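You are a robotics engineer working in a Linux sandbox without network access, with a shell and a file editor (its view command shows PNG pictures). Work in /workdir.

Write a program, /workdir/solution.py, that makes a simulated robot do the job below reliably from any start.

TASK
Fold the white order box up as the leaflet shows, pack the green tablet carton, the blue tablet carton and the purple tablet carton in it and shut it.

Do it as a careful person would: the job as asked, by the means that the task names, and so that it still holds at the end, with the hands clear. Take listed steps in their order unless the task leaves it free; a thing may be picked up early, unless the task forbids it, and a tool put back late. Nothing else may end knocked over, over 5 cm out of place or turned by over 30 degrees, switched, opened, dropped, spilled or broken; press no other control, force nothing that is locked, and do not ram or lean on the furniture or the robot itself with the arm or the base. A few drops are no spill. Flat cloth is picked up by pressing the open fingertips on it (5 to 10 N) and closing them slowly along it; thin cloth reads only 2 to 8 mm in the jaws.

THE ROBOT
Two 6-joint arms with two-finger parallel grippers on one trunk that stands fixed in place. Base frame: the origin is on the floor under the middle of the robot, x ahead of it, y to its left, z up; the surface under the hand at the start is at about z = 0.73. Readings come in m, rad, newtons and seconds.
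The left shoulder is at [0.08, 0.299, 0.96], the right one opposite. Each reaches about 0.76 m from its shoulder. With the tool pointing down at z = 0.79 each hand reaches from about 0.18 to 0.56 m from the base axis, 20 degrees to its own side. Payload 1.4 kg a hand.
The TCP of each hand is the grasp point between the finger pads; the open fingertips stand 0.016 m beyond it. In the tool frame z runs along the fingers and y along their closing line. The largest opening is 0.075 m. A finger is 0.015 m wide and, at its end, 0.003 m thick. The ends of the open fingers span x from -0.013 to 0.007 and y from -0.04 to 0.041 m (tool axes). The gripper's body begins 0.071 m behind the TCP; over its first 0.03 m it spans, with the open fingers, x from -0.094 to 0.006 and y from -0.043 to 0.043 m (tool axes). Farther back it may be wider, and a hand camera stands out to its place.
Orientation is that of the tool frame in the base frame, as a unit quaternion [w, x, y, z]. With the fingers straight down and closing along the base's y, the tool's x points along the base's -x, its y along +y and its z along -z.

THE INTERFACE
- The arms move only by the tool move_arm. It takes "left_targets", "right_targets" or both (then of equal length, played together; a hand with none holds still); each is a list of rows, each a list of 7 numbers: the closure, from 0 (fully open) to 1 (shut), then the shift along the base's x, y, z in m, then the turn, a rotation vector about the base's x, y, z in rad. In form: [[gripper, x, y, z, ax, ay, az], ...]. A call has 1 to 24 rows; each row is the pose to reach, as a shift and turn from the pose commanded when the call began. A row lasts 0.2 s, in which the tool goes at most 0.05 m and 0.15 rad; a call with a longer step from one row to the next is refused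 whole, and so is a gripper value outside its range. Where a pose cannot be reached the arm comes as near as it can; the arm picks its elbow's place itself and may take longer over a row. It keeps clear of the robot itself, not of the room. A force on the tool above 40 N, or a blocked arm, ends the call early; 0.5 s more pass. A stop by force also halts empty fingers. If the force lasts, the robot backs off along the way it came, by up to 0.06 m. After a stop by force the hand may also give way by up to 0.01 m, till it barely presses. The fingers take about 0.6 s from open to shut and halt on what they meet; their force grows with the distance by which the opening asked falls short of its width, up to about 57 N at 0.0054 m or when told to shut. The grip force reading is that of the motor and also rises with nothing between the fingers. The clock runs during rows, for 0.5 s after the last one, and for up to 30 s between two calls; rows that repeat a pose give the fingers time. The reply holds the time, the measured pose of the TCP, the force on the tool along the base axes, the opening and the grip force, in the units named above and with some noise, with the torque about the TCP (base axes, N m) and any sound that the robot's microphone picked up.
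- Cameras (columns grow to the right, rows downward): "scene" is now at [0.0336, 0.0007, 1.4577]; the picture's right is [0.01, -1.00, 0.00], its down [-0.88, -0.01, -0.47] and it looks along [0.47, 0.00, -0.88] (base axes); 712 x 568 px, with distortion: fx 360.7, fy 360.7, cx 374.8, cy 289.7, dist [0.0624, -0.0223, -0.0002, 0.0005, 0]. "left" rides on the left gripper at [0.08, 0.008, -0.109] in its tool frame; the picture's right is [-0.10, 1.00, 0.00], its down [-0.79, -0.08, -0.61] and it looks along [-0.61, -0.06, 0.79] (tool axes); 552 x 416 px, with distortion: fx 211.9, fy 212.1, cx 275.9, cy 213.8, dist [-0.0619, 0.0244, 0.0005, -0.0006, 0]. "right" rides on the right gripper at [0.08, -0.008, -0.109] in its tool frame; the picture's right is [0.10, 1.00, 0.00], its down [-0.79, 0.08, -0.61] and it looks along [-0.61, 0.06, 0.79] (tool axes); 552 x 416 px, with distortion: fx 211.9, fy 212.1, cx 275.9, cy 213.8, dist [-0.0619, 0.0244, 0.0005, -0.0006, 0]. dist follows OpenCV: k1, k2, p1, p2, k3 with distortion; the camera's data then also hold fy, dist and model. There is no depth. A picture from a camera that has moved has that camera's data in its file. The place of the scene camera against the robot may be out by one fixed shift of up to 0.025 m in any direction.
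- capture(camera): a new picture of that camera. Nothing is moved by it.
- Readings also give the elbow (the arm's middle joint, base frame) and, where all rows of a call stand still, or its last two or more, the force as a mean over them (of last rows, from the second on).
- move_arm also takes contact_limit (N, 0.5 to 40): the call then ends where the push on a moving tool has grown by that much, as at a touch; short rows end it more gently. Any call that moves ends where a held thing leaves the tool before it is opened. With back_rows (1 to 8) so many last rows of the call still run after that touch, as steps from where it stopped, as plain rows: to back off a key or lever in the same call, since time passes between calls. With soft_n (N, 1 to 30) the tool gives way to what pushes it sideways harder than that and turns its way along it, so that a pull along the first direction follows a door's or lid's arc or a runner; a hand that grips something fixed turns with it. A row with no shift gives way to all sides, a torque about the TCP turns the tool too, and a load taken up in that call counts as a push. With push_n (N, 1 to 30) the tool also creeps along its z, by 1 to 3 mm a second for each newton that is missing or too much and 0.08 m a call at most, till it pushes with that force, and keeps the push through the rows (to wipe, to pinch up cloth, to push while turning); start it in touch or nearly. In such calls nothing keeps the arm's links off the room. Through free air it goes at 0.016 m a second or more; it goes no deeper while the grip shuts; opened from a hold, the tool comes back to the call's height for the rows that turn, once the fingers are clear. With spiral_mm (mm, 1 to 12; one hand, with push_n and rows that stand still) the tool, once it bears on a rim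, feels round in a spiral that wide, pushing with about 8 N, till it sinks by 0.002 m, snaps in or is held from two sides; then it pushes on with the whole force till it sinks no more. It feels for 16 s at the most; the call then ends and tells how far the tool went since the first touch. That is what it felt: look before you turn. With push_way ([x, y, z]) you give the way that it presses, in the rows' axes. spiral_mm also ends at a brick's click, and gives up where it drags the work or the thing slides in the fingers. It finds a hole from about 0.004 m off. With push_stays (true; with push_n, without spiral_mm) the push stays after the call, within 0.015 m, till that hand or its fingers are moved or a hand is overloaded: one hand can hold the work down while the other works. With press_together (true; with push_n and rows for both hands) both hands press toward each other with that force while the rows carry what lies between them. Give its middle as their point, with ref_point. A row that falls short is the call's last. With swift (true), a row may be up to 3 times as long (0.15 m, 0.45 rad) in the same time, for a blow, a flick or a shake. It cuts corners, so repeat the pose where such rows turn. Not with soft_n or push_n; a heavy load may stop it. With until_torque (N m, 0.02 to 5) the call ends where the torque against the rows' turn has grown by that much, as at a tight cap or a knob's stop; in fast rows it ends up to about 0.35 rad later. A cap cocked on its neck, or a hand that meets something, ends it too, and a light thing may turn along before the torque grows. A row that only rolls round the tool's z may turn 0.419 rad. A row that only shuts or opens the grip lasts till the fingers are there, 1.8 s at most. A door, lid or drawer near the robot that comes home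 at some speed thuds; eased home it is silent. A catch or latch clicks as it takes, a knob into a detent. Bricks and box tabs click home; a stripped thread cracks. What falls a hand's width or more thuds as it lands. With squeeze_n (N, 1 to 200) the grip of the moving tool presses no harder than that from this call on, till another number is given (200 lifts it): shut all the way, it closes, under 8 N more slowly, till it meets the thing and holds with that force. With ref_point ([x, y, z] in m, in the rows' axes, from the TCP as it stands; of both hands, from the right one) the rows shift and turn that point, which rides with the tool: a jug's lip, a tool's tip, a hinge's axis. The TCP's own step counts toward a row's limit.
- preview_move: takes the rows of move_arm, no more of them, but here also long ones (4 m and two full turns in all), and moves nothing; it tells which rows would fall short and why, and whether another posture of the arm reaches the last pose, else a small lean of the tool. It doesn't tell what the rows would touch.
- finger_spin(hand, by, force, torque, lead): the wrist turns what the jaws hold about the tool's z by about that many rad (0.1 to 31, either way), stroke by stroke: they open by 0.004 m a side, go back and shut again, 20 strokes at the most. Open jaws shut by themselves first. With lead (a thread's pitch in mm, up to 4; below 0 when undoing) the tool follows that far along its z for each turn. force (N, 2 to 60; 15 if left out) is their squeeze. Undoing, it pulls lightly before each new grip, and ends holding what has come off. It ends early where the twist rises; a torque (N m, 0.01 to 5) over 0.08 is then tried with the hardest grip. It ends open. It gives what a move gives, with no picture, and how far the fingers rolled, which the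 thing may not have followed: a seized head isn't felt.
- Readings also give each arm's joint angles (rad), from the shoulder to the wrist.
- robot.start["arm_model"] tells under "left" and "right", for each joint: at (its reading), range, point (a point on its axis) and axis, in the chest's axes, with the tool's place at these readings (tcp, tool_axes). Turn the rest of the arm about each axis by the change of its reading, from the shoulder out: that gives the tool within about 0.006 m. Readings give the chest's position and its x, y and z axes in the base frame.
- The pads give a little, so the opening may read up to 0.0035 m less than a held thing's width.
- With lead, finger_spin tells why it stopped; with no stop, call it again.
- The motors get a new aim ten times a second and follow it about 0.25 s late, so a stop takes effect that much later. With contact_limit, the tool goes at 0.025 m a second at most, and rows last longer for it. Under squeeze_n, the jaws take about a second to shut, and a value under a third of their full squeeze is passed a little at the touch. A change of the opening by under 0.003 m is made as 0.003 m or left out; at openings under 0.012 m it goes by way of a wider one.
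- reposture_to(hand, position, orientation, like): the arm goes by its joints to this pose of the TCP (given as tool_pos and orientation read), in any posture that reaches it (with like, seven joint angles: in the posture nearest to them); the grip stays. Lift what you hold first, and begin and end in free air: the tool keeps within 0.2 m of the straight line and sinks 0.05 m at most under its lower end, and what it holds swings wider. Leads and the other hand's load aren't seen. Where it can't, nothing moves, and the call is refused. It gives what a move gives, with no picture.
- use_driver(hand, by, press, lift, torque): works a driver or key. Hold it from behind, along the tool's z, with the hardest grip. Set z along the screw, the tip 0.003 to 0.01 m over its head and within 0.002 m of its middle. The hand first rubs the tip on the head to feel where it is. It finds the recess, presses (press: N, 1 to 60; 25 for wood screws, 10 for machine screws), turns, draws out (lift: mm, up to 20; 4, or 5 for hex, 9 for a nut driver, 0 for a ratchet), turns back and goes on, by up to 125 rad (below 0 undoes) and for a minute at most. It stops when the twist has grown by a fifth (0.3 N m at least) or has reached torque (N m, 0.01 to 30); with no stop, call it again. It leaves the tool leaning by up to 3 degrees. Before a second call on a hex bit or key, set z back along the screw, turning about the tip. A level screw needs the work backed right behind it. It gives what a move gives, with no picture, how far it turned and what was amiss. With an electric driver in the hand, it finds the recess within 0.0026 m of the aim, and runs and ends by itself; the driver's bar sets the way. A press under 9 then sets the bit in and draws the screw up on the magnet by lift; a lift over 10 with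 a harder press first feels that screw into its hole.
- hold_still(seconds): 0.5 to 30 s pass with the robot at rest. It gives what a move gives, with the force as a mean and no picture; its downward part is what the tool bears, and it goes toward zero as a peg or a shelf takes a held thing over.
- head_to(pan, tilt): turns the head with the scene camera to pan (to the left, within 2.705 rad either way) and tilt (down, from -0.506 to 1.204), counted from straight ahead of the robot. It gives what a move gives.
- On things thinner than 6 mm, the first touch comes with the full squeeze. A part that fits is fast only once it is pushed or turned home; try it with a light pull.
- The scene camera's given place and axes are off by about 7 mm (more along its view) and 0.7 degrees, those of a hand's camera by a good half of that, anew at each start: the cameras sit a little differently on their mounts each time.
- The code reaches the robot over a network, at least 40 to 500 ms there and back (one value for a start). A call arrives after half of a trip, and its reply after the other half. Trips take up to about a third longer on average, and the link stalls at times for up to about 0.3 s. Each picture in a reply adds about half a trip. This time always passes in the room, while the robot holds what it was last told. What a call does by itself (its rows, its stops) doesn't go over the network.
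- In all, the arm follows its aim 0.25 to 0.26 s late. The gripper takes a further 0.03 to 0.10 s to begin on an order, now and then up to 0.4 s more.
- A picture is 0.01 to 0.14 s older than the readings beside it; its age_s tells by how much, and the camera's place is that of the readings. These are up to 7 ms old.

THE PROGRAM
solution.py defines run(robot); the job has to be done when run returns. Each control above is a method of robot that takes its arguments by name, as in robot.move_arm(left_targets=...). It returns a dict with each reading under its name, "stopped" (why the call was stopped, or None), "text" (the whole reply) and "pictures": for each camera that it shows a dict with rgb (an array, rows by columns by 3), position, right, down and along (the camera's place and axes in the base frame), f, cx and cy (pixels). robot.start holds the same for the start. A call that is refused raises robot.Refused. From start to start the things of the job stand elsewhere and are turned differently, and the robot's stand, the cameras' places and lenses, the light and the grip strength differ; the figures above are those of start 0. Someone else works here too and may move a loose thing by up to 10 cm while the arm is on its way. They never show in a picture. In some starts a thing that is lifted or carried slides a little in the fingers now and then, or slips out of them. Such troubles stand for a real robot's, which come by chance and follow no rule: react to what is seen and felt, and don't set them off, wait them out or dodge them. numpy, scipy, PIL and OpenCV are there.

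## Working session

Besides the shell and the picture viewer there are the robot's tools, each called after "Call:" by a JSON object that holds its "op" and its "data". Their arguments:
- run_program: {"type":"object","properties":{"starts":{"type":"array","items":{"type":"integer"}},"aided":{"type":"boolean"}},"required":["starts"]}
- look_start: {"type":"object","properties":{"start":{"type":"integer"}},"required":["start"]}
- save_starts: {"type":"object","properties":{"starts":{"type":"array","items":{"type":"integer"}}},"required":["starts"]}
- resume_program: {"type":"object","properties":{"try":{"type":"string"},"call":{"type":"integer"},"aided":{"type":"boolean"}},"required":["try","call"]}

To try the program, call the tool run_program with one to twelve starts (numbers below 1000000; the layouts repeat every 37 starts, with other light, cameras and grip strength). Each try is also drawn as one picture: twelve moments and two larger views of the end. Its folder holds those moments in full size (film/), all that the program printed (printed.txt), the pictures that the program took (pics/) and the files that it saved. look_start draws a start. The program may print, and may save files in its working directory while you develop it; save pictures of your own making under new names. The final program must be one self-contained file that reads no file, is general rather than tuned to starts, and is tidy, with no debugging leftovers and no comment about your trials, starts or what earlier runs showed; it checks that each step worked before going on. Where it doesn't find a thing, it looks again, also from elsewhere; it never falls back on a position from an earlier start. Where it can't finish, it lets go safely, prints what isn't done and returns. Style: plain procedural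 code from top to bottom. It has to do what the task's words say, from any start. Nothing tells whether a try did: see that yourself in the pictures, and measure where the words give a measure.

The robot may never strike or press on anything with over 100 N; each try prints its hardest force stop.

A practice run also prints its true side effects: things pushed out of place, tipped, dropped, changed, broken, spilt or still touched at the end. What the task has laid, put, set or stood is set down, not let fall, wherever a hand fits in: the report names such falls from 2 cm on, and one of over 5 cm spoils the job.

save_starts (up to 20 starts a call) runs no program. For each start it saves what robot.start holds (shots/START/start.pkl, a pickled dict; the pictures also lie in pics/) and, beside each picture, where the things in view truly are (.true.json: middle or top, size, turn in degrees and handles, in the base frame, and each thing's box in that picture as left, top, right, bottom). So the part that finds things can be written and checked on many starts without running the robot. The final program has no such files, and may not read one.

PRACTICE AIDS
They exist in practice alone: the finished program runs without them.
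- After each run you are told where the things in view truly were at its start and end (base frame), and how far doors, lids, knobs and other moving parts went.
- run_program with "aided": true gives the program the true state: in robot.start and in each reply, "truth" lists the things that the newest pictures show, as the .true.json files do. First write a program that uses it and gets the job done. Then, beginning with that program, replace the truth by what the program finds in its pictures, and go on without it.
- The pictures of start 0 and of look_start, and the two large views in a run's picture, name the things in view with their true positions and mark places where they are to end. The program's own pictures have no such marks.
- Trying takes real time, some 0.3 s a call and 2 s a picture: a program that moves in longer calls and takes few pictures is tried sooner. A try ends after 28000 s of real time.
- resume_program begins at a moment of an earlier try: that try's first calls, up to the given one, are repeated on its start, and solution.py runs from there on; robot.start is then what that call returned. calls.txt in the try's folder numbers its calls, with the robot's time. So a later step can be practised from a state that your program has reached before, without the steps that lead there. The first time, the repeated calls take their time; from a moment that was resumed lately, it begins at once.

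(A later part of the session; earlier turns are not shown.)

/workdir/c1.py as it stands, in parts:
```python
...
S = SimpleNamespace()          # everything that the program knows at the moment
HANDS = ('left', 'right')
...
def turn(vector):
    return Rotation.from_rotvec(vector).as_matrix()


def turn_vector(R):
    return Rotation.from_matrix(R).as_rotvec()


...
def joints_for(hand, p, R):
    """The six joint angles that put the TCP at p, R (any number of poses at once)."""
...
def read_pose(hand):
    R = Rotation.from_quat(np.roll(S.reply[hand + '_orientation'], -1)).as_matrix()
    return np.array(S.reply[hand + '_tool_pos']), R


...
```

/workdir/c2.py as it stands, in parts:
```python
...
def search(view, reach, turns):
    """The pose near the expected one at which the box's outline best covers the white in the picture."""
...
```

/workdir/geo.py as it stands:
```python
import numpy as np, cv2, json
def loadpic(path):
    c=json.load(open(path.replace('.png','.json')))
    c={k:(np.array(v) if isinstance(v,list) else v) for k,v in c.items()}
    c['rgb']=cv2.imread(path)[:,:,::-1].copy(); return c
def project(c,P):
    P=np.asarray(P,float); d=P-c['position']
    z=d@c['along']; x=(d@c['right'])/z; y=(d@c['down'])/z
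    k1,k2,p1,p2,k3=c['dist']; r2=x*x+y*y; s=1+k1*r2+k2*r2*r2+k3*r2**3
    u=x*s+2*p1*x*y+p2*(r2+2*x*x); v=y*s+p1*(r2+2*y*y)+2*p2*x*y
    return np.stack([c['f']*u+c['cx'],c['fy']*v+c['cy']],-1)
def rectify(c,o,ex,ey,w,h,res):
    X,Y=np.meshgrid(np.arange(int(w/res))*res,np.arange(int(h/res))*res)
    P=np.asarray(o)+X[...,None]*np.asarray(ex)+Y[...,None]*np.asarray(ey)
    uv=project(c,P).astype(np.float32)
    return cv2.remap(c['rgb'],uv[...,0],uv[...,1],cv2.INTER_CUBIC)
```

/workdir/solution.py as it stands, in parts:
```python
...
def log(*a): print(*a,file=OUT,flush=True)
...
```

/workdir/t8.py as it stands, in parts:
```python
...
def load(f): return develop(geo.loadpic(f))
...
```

```bash
cd /workdir && cat c1.py c3.py
```

```text
"""Fold the white order box, pack the three tablet cartons in it and shut it."""
import re
from contextlib import suppress
from types import SimpleNamespace

import cv2
import numpy as np
from scipy import ndimage, sparse
from scipy.sparse.csgraph import dijkstra
from scipy.spatial.transform import Rotation

S = SimpleNamespace()          # everything that the program knows at the moment
HANDS = ('left', 'right')
TABLE = 0.73
UP = np.array([0, 0, 1.0])


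class Stuck(Exception):
    """The job can't go on; the text says what isn't done."""


class Halted(Exception):
    """A move ended before its last waypoint."""


class Moved(Exception):
    """A thing isn't where it was, so the plan has to be made anew."""


def sind(a):
    return np.sin(np.radians(a))


def cosd(a):
    return np.cos(np.radians(a))


def dot(a, b):
    return (a * b).sum(-1)


def turn(vector):
    return Rotation.from_rotvec(vector).as_matrix()


def turn_vector(R):
    return Rotation.from_matrix(R).as_rotvec()


def about(axis, degrees):
    return turn(np.multiply.outer(np.radians(degrees), axis))


def wrap(degrees):
    return (degrees + 180) % 360 - 180


def other(hand):
    return HANDS[1 - HANDS.index(hand)]


# ---------------------------------------------------------------- the arms

SHOULDER = {'left': np.array([0.06, 0.3, 0.96]), 'right': np.array([0.06, -0.3, 0.96])}
UPPER_ARM, FOREARM, ELBOW_BEND, HAND_LINK = 0.264, np.hypot(0.06, 0.245), np.arctan2(0.06, 0.245), 0.074
WRIST = np.array([0.044, 0, 0.1662])       # from the wrist to the TCP, tool axes
TIP = np.array([0, 0, 0.016])
DOWN = np.diag([-1.0, 1, -1])
JOINT_LOW = np.array([-2.5, -1.536, 0.3, -1.536, -1.536, -2.06])
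JOINT_HIGH = np.array([2.5, 2.06, 3.05, 1.536, 1.536, 2.06])
JOINT_STIFFNESS = np.array([80, 80, 80, 10, 10, 10.0])
OPEN = 75.0                                # jaw openings are in mm


def joints_for(hand, p, R):
    """The six joint angles that put the TCP at p, R (any number of poses at once)."""
    z = R[..., 2]
    wrist = p - R @ WRIST - SHOULDER[hand]
    swing = np.arctan2(wrist[..., 1], wrist[..., 0])
    out = np.stack([np.cos(swing), np.sin(swing), 0 * swing], -1)
    pitch = np.arctan2(dot(z, out), z[..., 2]) % (2 * np.pi)
    axis = np.cos(pitch)[..., None] * out - np.sin(pitch)[..., None] * UP
    far = dot(wrist, out) - 0.02 - HAND_LINK * np.sin(pitch)
    high = wrist[..., 2] - HAND_LINK * np.cos(pitch)
    bend = np.arccos(np.clip((far ** 2 + high ** 2 - UPPER_ARM ** 2 - FOREARM ** 2) / (2 * UPPER_ARM * FOREARM), -1, 1))
    lift = np.arctan2(far, high) - np.arctan2(FOREARM * np.sin(bend), UPPER_ARM + FOREARM * np.cos(bend))
    elbow = bend + ELBOW_BEND
    sideways = -np.arcsin(np.clip(dot(z, np.cross(UP, out)), -1, 1))
    roll = np.arctan2(dot(R[..., 0], np.cross(z, axis)), dot(R[..., 0], axis))
    return np.stack([swing, lift, elbow, pitch - lift - elbow, sideways, roll], -1)


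def pose_for(hand, q):
    """The TCP's position, axes and Jacobian at the joint angles q."""
    q = np.moveaxis(q, -1, 0)[..., None]
    out = np.concatenate([np.cos(q[0]), np.sin(q[0]), 0 * q[0]], -1)
    side = np.cross(UP, out)
    pitch = q[1] + q[2] + q[3]
    upper, fore, link, axis = (np.sin(a) * out + np.cos(a) * UP
                               for a in (q[1], q[1] + q[2] - ELBOW_BEND, pitch, pitch + np.pi / 2))
    z = np.cos(q[4]) * link - np.sin(q[4]) * side
    x = np.cos(q[5]) * axis + np.sin(q[5]) * np.cross(z, axis)
    R = np.stack([x, np.cross(z, x), z], -1)
    points = SHOULDER[hand] + np.cumsum([0 * out, 0.02 * out, UPPER_ARM * upper, FOREARM * fore, HAND_LINK * link, 0 * out], 0)
    p = points[5] + R @ WRIST
    axes = np.array([UP + 0 * out, side, side, side, axis, z])
    return p, R, np.moveaxis(np.concatenate([np.cross(axes, p - points), axes], -1), 0, -1)


def give(hand, q, load):
    """How far the soft joints yield when the tool pushes with the load (force and torque)."""
    return (load[..., None] * pose_for(hand, q)[2]).sum(-2) / JOINT_STIFFNESS


def joint_margin(q):
    return np.minimum((q - JOINT_LOW) * [1, 1, 0.25, 1, 1, 1], JOINT_HIGH - q).min(-1)


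def spheres(hand, p, R, jaws=OPEN):
    """Centres and radii of spheres that cover the fingers (the first six), the hand and the forearm."""
    y = jaws / 2000
    own = [(x, s * (y + dy), z, r) for x, dy, z, r in
           ((-0.001, 0.002, 0.009, 0.008), (-0.012, 0.005, -0.015, 0.016), (-0.028, 0.004, -0.05, 0.028)) for s in (1, -1)]
    own += [(x, s * 0.02, -0.09, 0.032) for x in (-0.068, -0.02) for s in (1, -1)]
    own = np.array(own + [(-0.044, 0, -0.125, 0.036), (-0.044, 0, -0.166, 0.04), (0.085, 0, -0.118, 0.032), (0.035, 0, -0.115, 0.022)])
    centres = p[..., None, :] + np.einsum('...ij,kj->...ki', R, own[:, :3])
    q = joints_for(hand, p, R)
    out = np.stack([np.cos(q[..., 0]), np.sin(q[..., 0]), 0 * q[..., 0]], -1)
    pitch = q[..., 1:4].sum(-1)
    link, axis, fore = (np.sin(a)[..., None] * out + np.cos(a)[..., None] * UP
                        for a in (pitch, pitch + np.pi / 2, q[..., 1] + q[..., 2] - ELBOW_BEND))
    wrist = centres[..., 11, :]
    arm = [wrist - 0.04 * axis] + [wrist - HAND_LINK * link - back * fore for back in (0, 0.06, 0.12, 0.18)]
    return np.concatenate([centres, np.stack(arm, -2)], -2), np.r_[own[:, 3], 0.038, 0.042, 0.04, 0.04, 0.04]


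def gap(first, second):
    (a, ra), (b, rb) = first, second
    return (np.linalg.norm(a[..., :, None, :] - b[..., None, :, :], axis=-1) - ra[:, None] - rb).min((-1, -2))


def read_pose(hand):
    R = Rotation.from_quat(np.roll(S.reply[hand + '_orientation'], -1)).as_matrix()
    return np.array(S.reply[hand + '_tool_pos']), R


def read_joints(hand):
    return joints_for(hand, *read_pose(hand))


def joint_error(hand):
    """How far the joints truly are from their readings, as far as the pictures have told."""
    return S.mean[ARM[hand]].reshape(2, 6).sum(0)


def pose(hand):
    return pose_for(hand, read_joints(hand) + joint_error(hand))[:2]


def opening(hand):
    return S.reply[hand + '_grip_width'] * 1000


def waypoint(point, R, jaws, force=(0, 0, 0), at=TIP):
    """The tool's point `at` is to be at `point` and to push with `force` there."""
    lever = R @ at
    return SimpleNamespace(p=point - lever, R=R, jaws=jaws, load=np.r_[force, np.cross(lever, force)])


def changed(w, **new):
    return SimpleNamespace(**{**vars(w), **new})


def forget_aim(hand):
    S.sent[hand] = read_pose(hand)
    S.last_q[hand] = read_joints(hand)
    p, R = pose(hand)
    S.aim[hand] = changed(S.aim[hand], p=p, R=R, load=np.zeros(6))


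def steps_between(a, b, count):
    swing = turn_vector(b.R @ a.R.T)
    return [changed(b, p=a.p + (b.p - a.p) * k, R=turn(swing * k) @ a.R, load=a.load + (b.load - a.load) * k)
            for k in np.arange(1, count + 1) / count]


def step_count(a, b, step, swing, push=np.inf):
    load = np.linalg.norm((b.load - a.load) * [1, 1, 0.6, 10, 10, 10])
    return 1 + int(max(np.linalg.norm(b.p - a.p) / step, np.linalg.norm(turn_vector(b.R @ a.R.T)) / swing, load / push))


def command_for(hand, w):
    """The pose to ask for so that the soft joints bring the tool to w and push as w says."""
    q = joints_for(hand, w.p, w.R) - joint_error(hand)
    S.heading[hand] = np.clip(S.heading[hand] + (q - S.last_q[hand]) / 0.001, -1, 1)
    S.last_q[hand] = q
    sag, friction = S.lag[hand].T
    q = q + sag + friction * S.heading[hand] + give(hand, q, w.load)
    p, R = pose_for(hand, np.clip(q, JOINT_LOW + 0.005, JOINT_HIGH - 0.005))[:2]
    return changed(w, p=p, R=R, aim=w)


def learn_lag(hand, before):
    """After a free move: update each joint's sag and friction from how far it stayed behind."""
    q, asked = read_joints(hand), joints_for(hand, *S.sent[hand])
    for j, heading in enumerate(S.heading[hand]):
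        P = S.lag_cov[hand][j] = S.lag_cov[hand][j] + np.diag([0.0015, 0.001]) ** 2
        if abs(heading) > 0.99 and ((q[j] - before[j]) * heading > 0.002 or (S.last_q[hand][j] - q[j]) * heading > 0):
            H = np.array([1, heading])
            gain = P @ H / (H @ P @ H + 0.002 ** 2)
            S.lag[hand][j] = np.clip(S.lag[hand][j] + gain * (asked[j] - q[j] - H @ S.lag[hand][j]), [-0.025, 0], [0.025, 0.035])
            S.lag_cov[hand][j] = P - np.outer(gain, H @ P)


def rows_for(hand, path, step, swing):
    """The poses to ask for on the way through the waypoints; each knows the waypoints that are still to come."""
    aim, rows = S.aim[hand], [changed(S.aim[hand], p=S.sent[hand][0], R=S.sent[hand][1])]
    for i, target in enumerate(path):
        for w in steps_between(aim, target, step_count(aim, target, step, swing, 4)):
            asked = changed(command_for(hand, w), to_come=path[i:])
            rows += steps_between(rows[-1], asked, step_count(rows[-1], asked, 0.048, 0.145))
        aim = target
    return rows[1:]


def go(hand, *path, step=0.025, swing=0.1, free=False, **options):
    """Lead a hand through the waypoints; `free` says that it touches nothing and may fall short on the way."""
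    before, rows, breaks = read_joints(hand), rows_for(hand, path, step, swing), 0
    while rows:
        call, rows, (p, R) = rows[:24], rows[24:], S.sent[hand]
        targets = [np.r_[np.clip(1 - w.jaws / OPEN, 0, 1), w.p - p, turn_vector(w.R @ R.T)].tolist() for w in call]
        S.reply = S.robot.move_arm(**{hand + '_targets': targets}, **options)
        S.clicks += S.reply['text'].count('click')
        S.sent[hand], S.aim[hand] = (call[-1].p, call[-1].R), call[-1].aim
        stop = S.reply['stopped']
        if stop or 'out of reach' in S.reply['text']:
            holding, breaks = S.aim[other(hand)], breaks + 1
            for each in HANDS if stop else [hand]:
                forget_aim(each)
            if stop and 'left the tool' in stop and call[-1].jaws > 0 and breaks < 4:
                # Card that only lay between the open jaws has slid on: both hands take up their work again.
                rows = call[int(re.search(r'\d+', stop)[0]) - 1:]
                if holding.load.any():
                    go(other(hand), holding)
            elif stop or not free or breaks > 3:
                raise Halted(stop or 'out of reach')
            rows = rows and rows_for(hand, rows[0].to_come, step, swing)
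    if free and not breaks and read_joints(hand)[2] > 0.8:
        learn_lag(hand, before)


def wait(seconds=0.5):
    S.reply = S.robot.hold_still(seconds=seconds)
    S.clicks += S.reply['text'].count('click')


def settle(hand, tolerance=0.0015):
    """Take out what the joints' friction left of the last free move."""
    for _ in range(2):
        if np.linalg.norm(pose(hand)[0] - S.aim[hand].p) > tolerance:
            S.last_q[hand] = read_joints(hand)
            go(hand, S.aim[hand], free=True)


def raised(w, height, **new):
    return changed(w, p=w.p + height * UP, load=np.zeros(6), **new)


# ---------------------------------------------------------------- the cartons in a picture

# The colours of the cartons' bands, the table and the card against the white of a label (logs of red, green and blue).
BANDS = {'green': (-0.78, -0.32, -0.61), 'blue': (-0.8, -0.53, -0.21), 'purple': (-0.4, -0.8, -0.57)}
BEIGE, CARD_WHITE = (-0.28, -0.34, -0.49), (-0.2, -0.2, -0.24)
CARTON_TOP = 0.017


def tone(log_rgb):
    """A colour with most of its brightness taken out."""
    return np.float32(log_rgb - 0.75 * np.mean(log_rgb, -1, keepdims=True))


def carton_pattern(name, ground, window, degrees, slant, step):
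    """How the carton shows on the plane of its top (half band, half label, with its sides), and which part counts."""
    pattern, mask = np.array(ground), False
    for depth, colour in ((1, (-0.6, -0.62, -0.66)), (0.5, np.add(BANDS[name], -0.4)), (0, None)):
        x, y = np.moveaxis(((window - depth * slant) @ about(UP, degrees))[..., :2] * 1000, -1, 0)
        within = np.minimum(36 - abs(x), 20 - abs(y))
        on, band = (np.clip(0.5 + mm / step / 1000, 0, 1)[..., None] for mm in (within, y))
        pattern = (1 - on) * pattern + on * (colour if depth else band * BANDS[name])
        mask = mask | (within > -7 + 4 * depth)
    return tone(pattern), np.float32(mask)


def in_box_frame(place):
    """A place (x, y, turn) as seen from the box, in mm and degrees."""
    return np.r_[(place[:2] - S.mean[:2]) @ about(UP, S.mean[2])[:2, :2] * 1000, wrap(place[2] - S.mean[2])]


def over_box(place):
    x, y, _ = in_box_frame(place)
    return abs(x) < 90 and -100 < y < 200


def match_carton(view, name, centre, reach, turns, step):
    """How well, and where near the centre (x, y, turn), the picture shows the carton."""
    top = ground_grid(centre, reach + 0.06, step) + CARTON_TOP * UP
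    image = sample(tone(np.log(view.rgb)), project(view, top))
    window = ground_grid((0, 0), 0.06, step)
    edge = len(window) // 2
    slant = np.clip((view.at - np.r_[centre[:2], 0]) / (view.at[2] - TABLE), -1.3, 1.3) * CARTON_TOP
    ground = CARD_WHITE if reach < 0.05 and over_box(centre) else BEIGE
    best = (-1, centre)
    for degrees in centre[2] + np.array(turns):
        pattern, mask = carton_pattern(name, ground, window, degrees, slant, step)
        pattern = (pattern - pattern[mask > 0].mean(0)) * mask[..., None]
        sums = cv2.filter2D(image, -1, mask)
        spread = cv2.filter2D(dot(image, image), -1, mask) - dot(sums, sums) / mask.sum()
        scores = 2 * cv2.matchTemplate(image, pattern, cv2.TM_CCORR) / (spread[edge:-edge, edge:-edge] + np.square(pattern).sum())
        i, j = np.unravel_index(scores.argmax(), scores.shape)
        if scores[i, j] > best[0]:
            best = (scores[i, j], np.r_[top[i + edge, j + edge, :2], degrees])
    return best


def band_shows(view, name, place):
    """Whether a band of the carton's colour lies at the place, with its label beside it and an end either way."""
    patch = ground_grid((0, 0), 0.004, 0.002).reshape(-1, 3) + (CARTON_TOP - TABLE) * UP
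    band, *round_it = (np.log(sample(view.rgb, project(view, on_box(place, x, y, 0) + patch * [long, 1, 1] @ about(UP, place[2]).T))).mean(0)
                       for x, y, long in ((0, 10, 7), (0, -10, 7), (52, 10, 1), (-52, 10, 1)))
    hue, contrast = BANDS[name] - np.mean(BANDS[name]), band - round_it
    hue, contrast = hue / np.linalg.norm(hue), contrast - contrast.mean(1, keepdims=True)
    return (contrast @ hue).min() > 0.1 and contrast[0] @ hue > 0.85 * np.linalg.norm(contrast[0])


def find_carton(view, name, place, reach, swing=180):
    """The carton's place (x, y, turn) within a reach and a swing of the given one, or None."""
    least = 0.65 if reach > 0.05 else 0.5
    for reach, swing, degrees, step in ((reach, swing, 15, 0.004), (0.024, swing, 10, 0.003), (0.005, 7, 2, 0.001)):
        score, place = match_carton(view, name, place, reach, range(-swing, swing + 1, degrees), step)
    S.quality = score  #dev
    return place if score > least and band_shows(view, name, place) else None


# ---------------------------------------------------------------- the table and what stands on it

CELL = 0.01
GROUND = ground_grid((0.35, 0), 0.75, CELL)
HEIGHTS = np.arange(30) * CELL
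TALLEST = 0.145                   # how tall a thing is taken to be if no table shows behind it


def cell_of(points):
    return (points[..., :2] - GROUND[0, 0, :2]) / CELL


def look_up(field, points):
    """The value of a map of the table (or of the room over it) at the points."""
    cells = np.concatenate([cell_of(points), (points[..., 2:3] - TABLE) / CELL][:field.ndim - 1], -1)
    return ndimage.map_coordinates(field, np.moveaxis(cells, -1, 0), order=1, mode='nearest')


def hull(cells):
    return cv2.fillConvexPoly(np.zeros(cells.shape, np.uint8), cv2.convexHull(np.argwhere(cells.T)), 1) > 0


def grown(cells, by):
    return ndimage.distance_transform_edt(~cells) <= by / CELL


def covered_by(outlines):
    cells = np.zeros(GROUND.shape[:2], np.uint8)
    for corners in outlines:
        cv2.fillPoly(cells, [np.int32(cell_of(corners)[:, ::-1] * 16)], 1, shift=4)
    return cells > 0


def carton_corners(place):
    return np.array([on_box(place, x, y, 0) for x, y in ((36, 20), (-36, 20), (-36, -20), (36, -20))])


def survey(view):
    """From a scene picture: how far each place is from the table's edge, and from what may stand on the table."""
    known = grown(covered_by(panel_corners(S.mean[BOX])), 0.015)
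    for place in S.cartons.values():
        known |= grown(covered_by([carton_corners(place)]), 0.02)
    uv = project(view, GROUND)
    colour = sample(np.log(cv2.blur(view.rgb, (3, 3))), uv)
    warm = colour[..., 0] - colour[..., 2]
    near = grown(known, 0.05) & ~known
    off = colour - np.median(colour[near & (warm > np.percentile(warm[near], 85) - 0.06)], 0)
    lighter, tinted = off.mean(-1), np.linalg.norm(off - off.mean(-1, keepdims=True), axis=-1)
    seamless = cv2.morphologyEx(view.light, cv2.MORPH_CLOSE, np.ones((5, 5)))
    rough = sample(cv2.morphologyEx(seamless, cv2.MORPH_GRADIENT, np.ones((5, 5))), uv)
    beige = visible(view, GROUND) & (tinted < 0.055) & (abs(lighter + 0.15) < 0.6)
    parts = ndimage.label(ndimage.binary_opening(beige & (rough < 0.15) | known, np.ones((3, 3))))[0]
    table = np.isin(parts, parts[known & (parts > 0)]) & ~known
    table = ndimage.binary_closing(table | known & hull(table & near), np.ones((2, 2)))
    foot = view.at * [1, 1, 0]
    along_rays = np.array([look_up(np.float32(table), foot + (GROUND - foot) * share) > 0.5 for share in np.arange(0.5, 1, 0.02)])
    things = ndimage.binary_opening(~table & ~known & hull(table) & along_rays.any(0), np.ones((2, 2)))
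    hidden = np.array([look_up(np.float32(table | known), foot + (GROUND - foot) / (1 - z / (view.at[2] - TABLE))) < 0.5 for z in HEIGHTS])
    solid = np.moveaxis(things & np.logical_and.accumulate(hidden), 0, -1) & (HEIGHTS < TALLEST)
    solid[..., :4] |= ndimage.binary_opening(~table & ~known & ((lighter > 0.03) | (tinted > 0.3)) & (GROUND[..., 0] > 0.25), np.ones((3, 3)))[..., None]
    S.room = np.float32(ndimage.distance_transform_edt(~solid) - 0.5) * CELL
    S.footing = np.float32(ndimage.distance_transform_edt(table) - ndimage.distance_transform_edt(~table)) * CELL - CELL / 2
    S.dbg = table, solid.sum(-1)  #dev


def carton_distance(points):
    """How far the points are from the nearest carton that lies on the table."""
    distance = np.full(points.shape[:-1], 1.0)
    for place in S.cartons.values():
        beyond = abs((points - on_box(place, 0, 0, 0)) @ about(UP, place[2])) - [0.036, 0.02, CARTON_TOP]
        distance = np.minimum(distance, np.linalg.norm(np.maximum(beyond, 0), axis=-1) + np.minimum(beyond[..., :2].max(-1), 0))
    return distance
```

```bash
cd /workdir && ls runs/066_start11/pics | tail -8; ls runs/066_start3/pics | tail -5;  ls runs/066_start15/pics | tail -12; ls runs/066_start9/pics | tail -3; ls runs/066_start1/pics | tail -8; ls runs/066_start14/pics | wc -l; cat vt.py | head -40
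```

```text
727_scene.json
727_scene.png
732_scene.json
732_scene.png
738_right.json
738_right.png
739_scene.json
739_scene.png
734_scene.png
740_right.json
740_right.png
741_scene.json
741_scene.png
722_left.json
722_left.png
723_scene.json
723_scene.png
727_right.json
727_right.png
730_scene.json
730_scene.png
736_left.json
736_left.png
737_scene.json
737_scene.png
698_left.png
699_scene.json
699_scene.png
756_scene.json
756_scene.png
761_scene.json
761_scene.png
767_left.json
767_left.png
768_scene.json
768_scene.png
272
import numpy as np, cv2, pickle, json, glob, os, sys, time
np.set_printoptions(precision=4,suppress=True,linewidth=200)
for _f in sorted(glob.glob('/workdir/c[0-9].py')): exec(compile(open(_f).read(),_f,'exec'))
import geo
def truthb(T):
    b=T['box']; return np.array([*b['centre'][:2],b['yaw']]+[T[n]['now'] if n in T else 0 for n in NAMES[1:]])
def draw(v,b,up=1):
    im=cv2.resize(np.uint8(np.clip(v.rgb-6,0,255)),None,fx=up,fy=up,interpolation=cv2.INTER_CUBIC); e=contour(v,b); w,m=agreement(v,b)
    for i in np.flatnonzero(w>0):
        cv2.circle(im,tuple(((e.uv[i]+.5)*up*16-8).astype(int).tolist()),14,(0,160,0) if m[i]>.5 else (255,0,0),-1,cv2.LINE_AA,4)
    return im
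def sheet(ims,n,f='pics/v1.png'):
    H,W=np.max([i.shape[:2] for i in ims],0); ims=[np.pad(i,((0,H-i.shape[0]),(0,W-i.shape[1]),(0,0))) for i in ims]
    ims=list(ims)+[ims[0]*0]*(-len(ims)%n); cv2.imwrite('/workdir/'+f,np.vstack([np.hstack(ims[i:i+n]) for i in range(0,len(ims),n)])[:,:,::-1])
```

```bash
cd /workdir && rm -f pics/v1.png && python3 - <<'E'
import cv2, numpy as np
fs=['066_start11/pics/738_right','066_start3/pics/740_right','066_start15/pics/722_left','066_start9/pics/698_left']
gs=['066_start11/pics/739_scene','066_start3/pics/741_scene','066_start15/pics/723_scene','066_start9/pics/699_scene']
a=[cv2.imread(f'runs/{f}.png') for f in fs]; a=[cv2.resize(i,(440,332)) for i in a]
b=[cv2.resize(cv2.imread(f'runs/{f}.png')[170:400,220:525],(440,332)) for f in gs]
cv2.imwrite('pics/v1.png',np.vstack([np.hstack(a),np.hstack(b)]))
E
```

```text
(no output)
```

View /workdir/pics/v1.png

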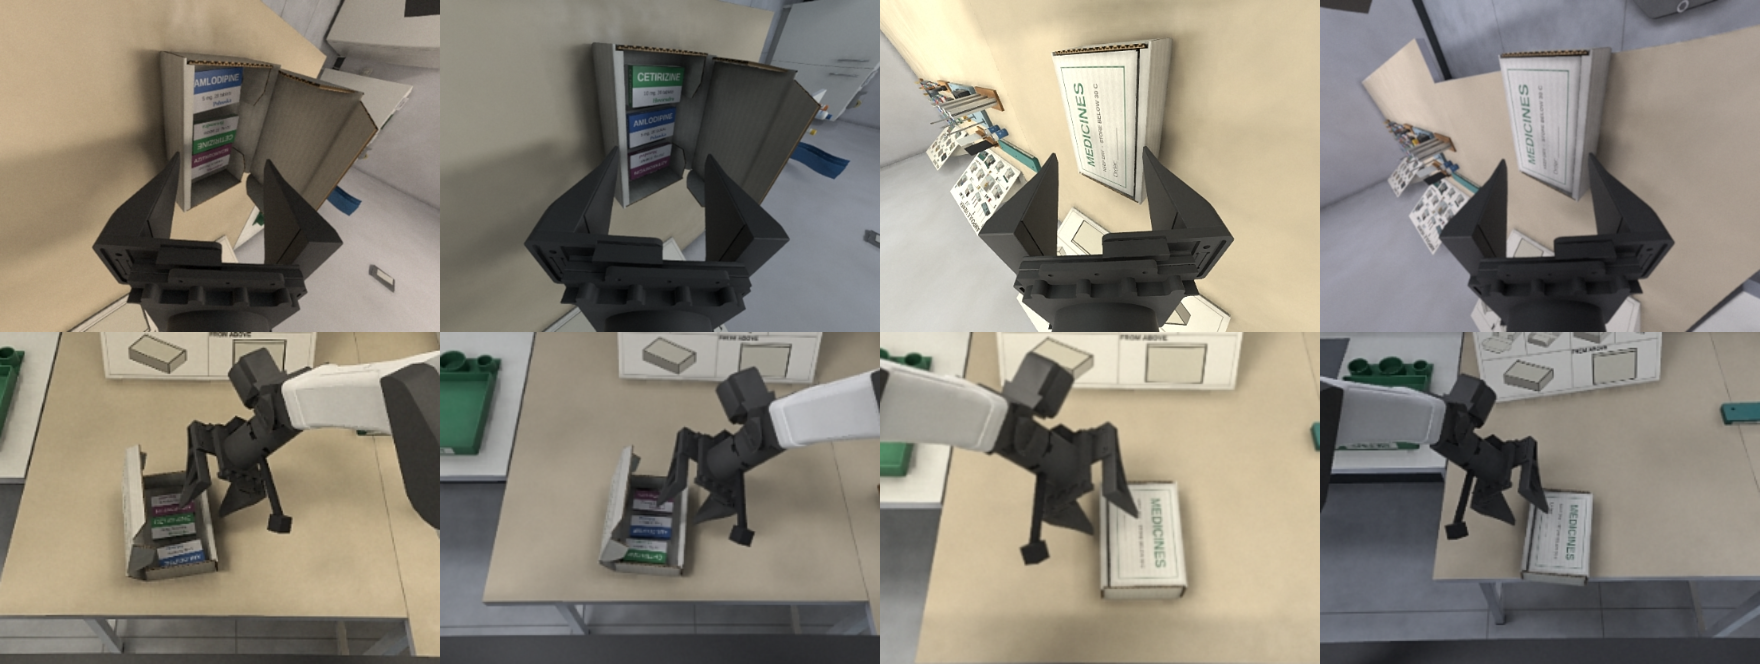

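```bash
cd /workdir && rm -f pics/v1.png && cat tk.py && ls runs/066_start20/pics | grep png | sed -n '60,100p' | tr '\n' ' '; python3 - <<'E'
import pickle
L=pickle.load(open('runs/066_start20/log.pkl','rb'))
for e in L:
    if e['what']=='move_arm' and e['call'] in (450,475,528): print(e['call'],e['text'][:900],'\n')
E
```

```text
import pickle,numpy as np,sys,glob
L=pickle.load(open(glob.glob('runs/'+sys.argv[1])[0]+'/log.pkl','rb')); h=sys.argv[2]
for a in sys.argv[3:]:
  a,b=map(int,a.split('-'))
  for r in L:
    if r['what']=='move_arm' and a<=r['call']<=b: print(r['call'],'Fz',round(r[h+'_contact_force'][2]),'G',round(r[h+'_grasp_force']),'w',round(r[h+'_grip_width']*1000),'z',round(r[h+'_tool_pos'][2]*1000-746),*[r['tr'][k] for k in('front wall','wall top','inner wall')],'S',*[r['tr'][k] for k in('right side','left side')],'E',*[r['tr'][k] for k in('right front ear','left front ear')])
503_left.png 508_left.png 520_left.png 529_left.png 540_left.png 545_left.png 559_left.png 562_left.png 571_left.png 575_left.png 584_left.png 594_left.png 604_left.png 613_left.png 623_left.png 633_left.png 637_scene.png 640_left.png 643_left.png 646_left.png 650_right.png 653_right.png 656_right.png 660_scene.png 663_left.png 666_left.png 669_left.png 672_left.png 675_scene.png 678_left.png 681_scene.png 684_left.png 687_scene.png 691_left.png 695_scene.png 698_left.png 701_scene.png 704_left.png 707_scene.png 711_left.png 715_scene.png 450 t: 845.4
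left_tool_pos: [0.5211, 0.2821, 0.7457]
left_orientation: [-0.016, 0.73, 0.682, -0.029]
left_contact_force: [0.2, -1.0, 2.7]
left_ft_torque: [-0.05, -0.13, 0.0]
left_grip_width: 0.0745
left_grasp_force: 0.0
left_joint angles: [0.126, 1.044, 0.0, 1.203, 0.956, 1.546, -1.513]
left_elbow: [0.306, 0.2692, 1.0931]
right_tool_pos: [0.1294, -0.5118, 0.9919]
right_orientation: [0.047, 0.55, 0.833, -0.037]
right_contact_force: [-0.6, -1.0, 0.2]
right_ft_torque: [0.0, 0.01, 0.0]
right_grip_width: 0.0751
right_grasp_force: 0.0
right_joint angles: [-1.239, -0.131, 0.0, 1.887, 1.265, 1.573, -0.072]
right_elbow: [0.055, -0.286, 1.2218]
left joints allow a turn about the tool's z of: [0.524, -3.665]
chest position: [-0.0003, 0.0001, 0.9601]
chest axes: [[1.0, 0.0, 0.0001], [0.0, 1.0, 0.0001], [-0.0001, -0.0001, 1.0]]
head pan, tilt: [0.002, 1.049]
stops so far: 1, the hardest at 40 N
stopped i 

475 t: 886.5
left_tool_pos: [0.4662, 0.2922, 0.7515]
left_orientation: [0.186, 0.696, 0.68, 0.141]
left_contact_force: [0.1, -0.9, 3.5]
left_mean force: [5.07, -0.08, 16.12]
left_ft_torque: [-0.03, 0.17, 0.02]
left_grip_width: 0.0405
left_grasp_force: 0.4
left_joint angles: [0.122, 0.576, 0.0, 2.241, -0.147, 1.56, -1.47]
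left_elbow: [0.2229, 0.2799, 1.181]
right_tool_pos: [0.1297, -0.5116, 0.9918]
right_orientation: [0.047, 0.55, 0.833, -0.038]
right_contact_force: [0.2, 0.8, -0.3]
right_mean force: [-0.13, -0.07, 0.39]
right_ft_torque: [0.0, -0.04, 0.01]
right_grip_width: 0.0751
right_grasp_force: 0.0
right_joint angles: [-1.237, -0.131, 0.0, 1.887, 1.265, 1.573, -0.07]
right_elbow: [0.055, -0.286, 1.2218]
left joints allow a turn about the tool's z of: [0.524, -3.665]
chest position: [-0.0002, 0.0, 0.9601]
chest axes: [[1.0, 0.0001, 0.0001], [-0.0001, 1.0, 0.0001], [-0.0001, -0.0001, 1.0]] 

528 t: 985.6
left_tool_pos: [0.4288, 0.1033, 0.7599]
left_orientation: [0.14, -0.598, 0.754, -0.233]
left_contact_force: [-0.8, 1.3, 4.5]
left_mean force: [2.63, 1.15, 21.58]
left_ft_torque: [0.13, 0.13, 0.01]
left_grip_width: 0.0491
left_grasp_force: 0.1
left_joint angles: [0.393, 0.567, 0.0, 2.309, -0.284, 1.59, 1.73]
left_elbow: [0.2101, 0.2381, 1.1829]
right_tool_pos: [0.1297, -0.5117, 0.9917]
right_orientation: [0.047, 0.55, 0.833, -0.037]
right_contact_force: [-0.5, -0.3, 0.1]
right_mean force: [0.15, -0.16, -0.04]
right_ft_torque: [-0.02, 0.04, 0.05]
right_grip_width: 0.0751
right_grasp_force: 0.0
right_joint angles: [-1.237, -0.131, 0.0, 1.887, 1.265, 1.573, -0.07]
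right_elbow: [0.055, -0.286, 1.2218]
left joints allow a turn about the tool's z of: [3.84, -0.175]
chest position: [-0.0001, 0.0001, 0.9601]
chest axes: [[1.0, 0.0, 0.0001], [0.0, 1.0, 0.0], [-0.0001, 0.0, 1.0]]
head pan, 
```

```bash
cd /workdir && rm -f pics/v1.png && python3 - <<'E'
import cv2, numpy as np, pickle
L=pickle.load(open('runs/066_start20/log.pkl','rb'))
for e in L:
    if e['what']=='move_arm' and e['call'] in (450,475,528): print(e['call'],e['stopped'][:300],'\n')
fs=['520_left','571_left','633_left','637_scene','653_right','675_scene']
a=[cv2.resize(cv2.imread(f'runs/066_start20/pics/{f}.png'),(552,416)) for f in fs]
cv2.imwrite('pics/v1.png',np.vstack([np.hstack(a[:3]),np.hstack(a[3:])]))
E
```

```text
450 stopped in row 3 (left hand): the force on the tool passed its limit at 40 N (the readings are from after the stop); the commanded pose is now the measured one 

475 stopped in row 17 (left hand): the arm was blocked (hand on something outside); the commanded pose is now the measured one 

528 stopped in row 17 (left hand): the arm was blocked (hand on something outside); the commanded pose is now the measured one 
```

View /workdir/pics/v1.png

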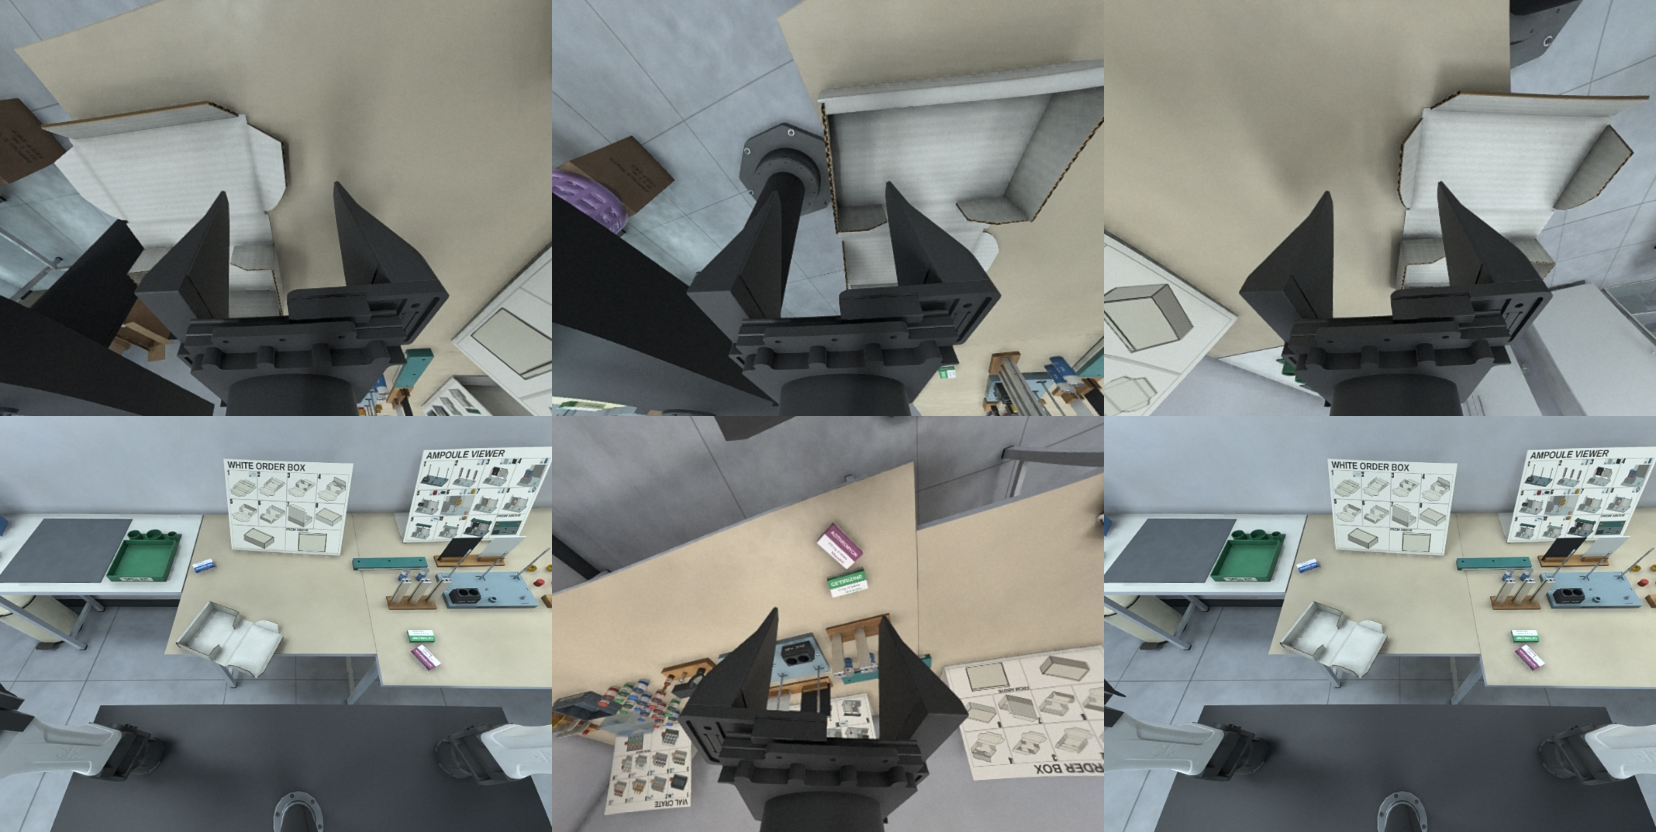

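```bash
cd /workdir && cat > an2.py <<'E'
from vt import *
def cmds(run):
    L=pickle.load(open(f'runs/{run}/log.pkl','rb')); sent={}; out=[]
    for e in L:
        if 'left_tool_pos' not in e: continue
        S.reply=e; meas={h:read_pose(h) for h in HANDS}
        if not sent: sent=dict(meas); continue
        if e['what']!='move_arm': continue
        for h in HANDS:
            T=e['args'].get(h+'_targets')
            if T:
                st=e['stopped']; k=int(re.search(r'\d+',st)[0])-1 if st else -1; row=np.array(T[min(k,len(T)-1)])
                c=(sent[h][0]+row[1:4],turn(row[4:])@sent[h][1]); sent[h]=c
                out.append((e['call'],h,st,np.linalg.norm(c[0]-meas[h][0]),np.linalg.norm(turn_vector(c[1]@meas[h][1].T)),joints_for(h,*c)-joints_for(h,*meas[h]),e,c))
                if 'out of reach' in e['text']: sent[h]=meas[h]
        if e['stopped']: sent=dict(meas)
    return out
if __name__=='__main__':
  for run in sorted(glob.glob('runs/06[56]_start*')):
    o=cmds(run[5:]); ok=[x for x in o if not x[2] and 'out of reach' not in x[6]['text']]
    if len(ok)<30: continue
    print(run[5:],'max d',np.sort([x[3] for x in ok])[-3:].round(3),'ang',np.sort([x[4] for x in ok])[-3:].round(2),'dq',np.max([abs(x[5]) for x in ok],0).round(2))
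    for x in o:
        if x[2] and 'left the tool' not in x[2]: print('    ',x[0],x[1],x[2][14:60],round(x[3],3),round(x[4],2),x[5].round(2),len(x[6]['args'][x[1]+'_targets']))
E
python3 an2.py
```

```text
065_start10 max d [0.079 0.08  0.083] ang [0.27 0.27 0.27] dq [0.04 0.1  0.07 0.24 0.26 0.09]
     372 right  2 (right hand): the force on the tool passed  0.017 0.02 [ 0.01  0.03  0.02 -0.04  0.02  0.01] 8
065_start12 max d [0.108 0.108 0.109] ang [0.35 0.36 0.38] dq [0.04 0.14 0.11 0.18 0.29 0.08]
065_start13 max d [0.097 0.11  0.111] ang [0.34 0.37 0.41] dq [0.03 0.1  0.06 0.32 0.25 0.07]
     231 left  2 (left hand): the force on the tool passed i 0.039 0.11 [ 0.    0.12 -0.07  0.03 -0.05  0.04] 2
065_start4 max d [0.092 0.092 0.093] ang [0.29 0.3  0.31] dq [0.03 0.12 0.09 0.31 0.24 0.09]
065_start7 max d [0.093 0.097 0.103] ang [0.32 0.33 0.34] dq [0.04 0.11 0.09 0.25 0.3  0.08]
     411 right  2 (right hand): the force on the tool passed  0.014 0.03 [ 0.    0.03  0.02 -0.03 -0.02 -0.01] 8
066_start1 max d [0.1   0.1   0.102] ang [0.32 0.33 0.34] dq [0.04 0.11 0.1  0.3  0.22 0.09]
     224 right  3 (right hand): the force on the tool passed  0.013 0.04 [ 0.01  0.04 -0.04  0.03 -0.03  0.01] 3
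066_start11 max d [0.109 0.109 0.117] ang [0.35 0.38 0.43] dq [0.06 0.12 0.11 0.23 0.31 0.09]
     471 right  17 (right hand): the arm was blocked (hand on 0.159 0.5 [-0.01  0.12  0.08  0.29 -0.05  0.04] 17
     479 right  17 (right hand): the arm was blocked (hand on 0.152 0.49 [-0.01  0.08  0.09  0.31 -0.05  0.05] 17
     486 right  18 (right hand): the arm was blocked (hand on 0.156 0.51 [-0.01  0.08  0.08  0.33 -0.05  0.07] 18
066_start14 max d [0.084 0.085 0.088] ang [0.27 0.31 0.31] dq [0.04 0.12 0.09 0.23 0.26 0.09]
066_start15 max d [0.116 0.117 0.129] ang [0.38 0.38 0.42] dq [0.03 0.13 0.1  0.27 0.26 0.09]
     355 right  17 (right hand): the arm was blocked (hand on 0.151 0.47 [ 0.    0.09  0.11  0.27  0.08 -0.05] 17
     394 right  17 (right hand): the arm was blocked (hand on 0.107 0.35 [-0.01  0.05  0.07  0.23  0.06 -0.06] 17
066_start20 max d [0.148 0.148 0.154] ang [0.48 0.49 0.51] dq [0.03 0.19 0.13 0.35 0.22 0.08]
     450 left  3 (left hand): the force on the tool passed i 0.042 0.09 [-0.    0.08 -0.    0.01  0.01 -0.01] 5
     455 left  3 (left hand): the force on the tool passed i 0.014 0.02 [-0.    0.02  0.02 -0.04 -0.01  0.01] 3
     475 left  17 (left hand): the arm was blocked (hand on  0.121 0.39 [-0.01  0.05  0.09  0.24  0.05 -0.05] 17
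     486 left  5 (left hand): the arm was blocked (hand on s 0.116 0.38 [-0.    0.06  0.07  0.24  0.06 -0.06] 5
     528 left  17 (left hand): the arm was blocked (hand on  0.14 0.51 [-0.01  0.1   0.02  0.38 -0.06  0.05] 17
     547 left  17 (left hand): the arm was blocked (hand on  0.127 0.4 [-0.01  0.07  0.09  0.23 -0.06  0.04] 17
     556 left  17 (left hand): the arm was blocked (hand on  0.13 0.42 [-0.01  0.07  0.08  0.27 -0.03  0.05] 17
     566 left  6 (left hand): the arm was blocked (hand on s 0.147 0.48 [-0.01  0.06  0.08  0.32  0.02  0.06] 6
     575 left  17 (left hand): the arm was blocked (hand on  0.125 0.4 [-0.01  0.08  0.08  0.24 -0.04  0.03] 17
066_start3 max d [0.123 0.143 0.149] ang [0.41 0.46 0.48] dq [0.05 0.14 0.09 0.31 0.26 0.08]
     473 right  17 (right hand): the arm was blocked (hand on 0.126 0.41 [-0.01  0.08  0.07  0.24 -0.05  0.04] 17
     624 right  3 (right hand): the force on the tool passed  0.013 0.03 [-0.01  0.06 -0.06  0.03 -0.02 -0.  ] 3
066_start8 max d [0.013 0.023 0.023] ang [0.03 0.03 0.03] dq [0.01 0.06 0.07 0.06 0.02 0.03]
066_start9 max d [0.115 0.12  0.147] ang [0.37 0.38 0.49] dq [0.04 0.13 0.13 0.32 0.23 0.09]
     465 right  17 (right hand): the arm was blocked (hand on 0.132 0.43 [-0.01  0.09  0.07  0.26 -0.03  0.06] 17
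```

```bash
cd /workdir && python3 - <<'E'
from an2 import *
for run in ['066_start20','066_start3','066_start15','066_start9','066_start11']:
    print(run)
    for x in cmds(run):
        e=x[6]
        if x[3]>0.112 or (x[2] and 'blocked' in x[2]): print('  ',x[0],'B' if x[2] and 'blocked' in x[2] else 'L' if x[2] else '-',round(x[3],3),round(x[4],2),'rows',len(e['args'][x[1]+'_targets']),'F',e[x[1]+'_contact_force'],e.get(x[1]+'_mean force'),'dp',((x[7][0]-e[x[1]+'_tool_pos'])*1000).round())
E
```

```text
066_start20
   441 - 0.154 0.51 rows 17 F [-10.5, -0.6, 33.7] [-8.53, -0.82, 33.24] dp [-130.   -0.  -81.]
   464 L 0.167 0.55 rows 18 F [1.2, -1.0, 0.6] [-0.13, -0.68, 22.98] dp [-142.   14.  -87.]
   465 - 0.148 0.49 rows 6 F [-9.7, -0.8, 32.1] None dp [-128.    8.  -75.]
   475 B 0.121 0.39 rows 17 F [0.1, -0.9, 3.5] [5.07, -0.08, 16.12] dp [-110.    1.  -51.]
   486 B 0.116 0.38 rows 5 F [0.1, -0.8, 3.2] None dp [-105.    3.  -49.]
   499 - 0.115 0.43 rows 17 F [2.6, 0.4, 19.4] [3.41, 0.27, 19.82] dp [-102.   -5.  -52.]
   500 - 0.115 0.43 rows 1 F [3.4, -0.3, 19.6] [3.62, 0.44, 19.49] dp [-102.   -5.  -52.]
   501 - 0.121 0.46 rows 6 F [1.6, 0.3, 21.3] None dp [-109.   -6.  -52.]
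   528 B 0.14 0.51 rows 17 F [-0.8, 1.3, 4.5] [2.63, 1.15, 21.58] dp [-109.   53.  -70.]
   537 - 0.148 0.48 rows 17 F [-3.3, 3.4, 29.0] [-2.85, 3.48, 28.91] dp [-114.   51.  -78.]
   547 B 0.127 0.4 rows 17 F [0.0, 1.5, 4.0] [3.4, -0.91, 17.19] dp [-100.   48.  -62.]
   556 B 0.13 0.42 rows 17 F [-0.4, 0.5, 4.5] [4.51, -0.92, 14.71] dp [-102.   46.  -65.]
   565 L 0.169 0.53 rows 17 F [-0.3, 0.3, 1.4] [-0.03, 2.18, 23.3] dp [-129.   57.  -93.]
   566 B 0.147 0.48 rows 6 F [-1.3, 0.4, 3.0] None dp [-117.   46.  -77.]
   575 B 0.125 0.4 rows 17 F [0.6, -0.2, 0.7] [3.73, 0.36, 18.38] dp [-98.  48. -61.]
066_start3
   453 - 0.149 0.48 rows 17 F [-4.0, 0.6, 27.4] [-3.91, 0.68, 27.72] dp [-115.  -46.  -82.]
   463 - 0.143 0.46 rows 18 F [-4.3, 1.5, 28.5] [-4.05, 1.0, 27.1] dp [-111.  -45.  -78.]
   473 B 0.126 0.41 rows 17 F [-1.2, -0.6, 6.0] [4.06, 3.24, 13.85] dp [-103.  -41.  -60.]
   484 - 0.123 0.41 rows 5 F [-3.9, 2.3, 29.7] None dp [-101.  -45.  -53.]
066_start15
   315 - 0.117 0.38 rows 17 F [1.0, -2.8, 20.1] [1.76, -1.96, 19.52] dp [-81.  51. -68.]
   355 B 0.151 0.47 rows 17 F [-0.9, -1.1, 3.9] [2.14, 1.09, 19.64] dp [-107.  -71.  -78.]
   364 - 0.129 0.42 rows 17 F [0.2, -0.7, 23.7] [1.01, -0.21, 23.8] dp [-93. -64. -62.]
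   384 - 0.116 0.38 rows 17 F [-2.1, -4.5, 26.4] [-1.5, -3.15, 26.91] dp [-83. -55. -60.]
   394 B 0.107 0.35 rows 17 F [0.4, 0.5, 0.2] [3.45, 3.45, 13.6] dp [-78. -58. -46.]
066_start9
   455 - 0.147 0.49 rows 17 F [-7.9, 1.0, 31.0] [-6.51, 1.83, 29.94] dp [-119.  -29.  -82.]
   465 B 0.132 0.43 rows 17 F [-2.2, -0.5, 4.9] [3.93, 2.42, 15.43] dp [-112.  -26.  -65.]
   474 - 0.115 0.37 rows 17 F [1.6, 3.9, 20.0] [2.12, 3.19, 19.34] dp [-98. -26. -55.]
   475 - 0.115 0.37 rows 1 F [1.3, 3.3, 19.7] [1.69, 2.73, 19.6] dp [-98. -26. -55.]
   476 - 0.12 0.38 rows 5 F [1.0, 2.7, 19.3] None dp [-103.  -28.  -55.]
066_start11
   471 B 0.159 0.5 rows 17 F [-1.8, 0.3, 5.1] [-0.97, 2.13, 22.81] dp [-119.  -59.  -87.]
   479 B 0.152 0.49 rows 17 F [-0.5, -0.8, 4.3] [2.91, 2.82, 18.5] dp [-118.  -58.  -77.]
   486 B 0.156 0.51 rows 18 F [0.3, 0.6, 2.3] [2.09, 2.38, 19.3] dp [-119.  -58.  -81.]
   497 - 0.117 0.38 rows 5 F [1.0, 1.6, 20.1] None dp [-96. -47. -48.]
```

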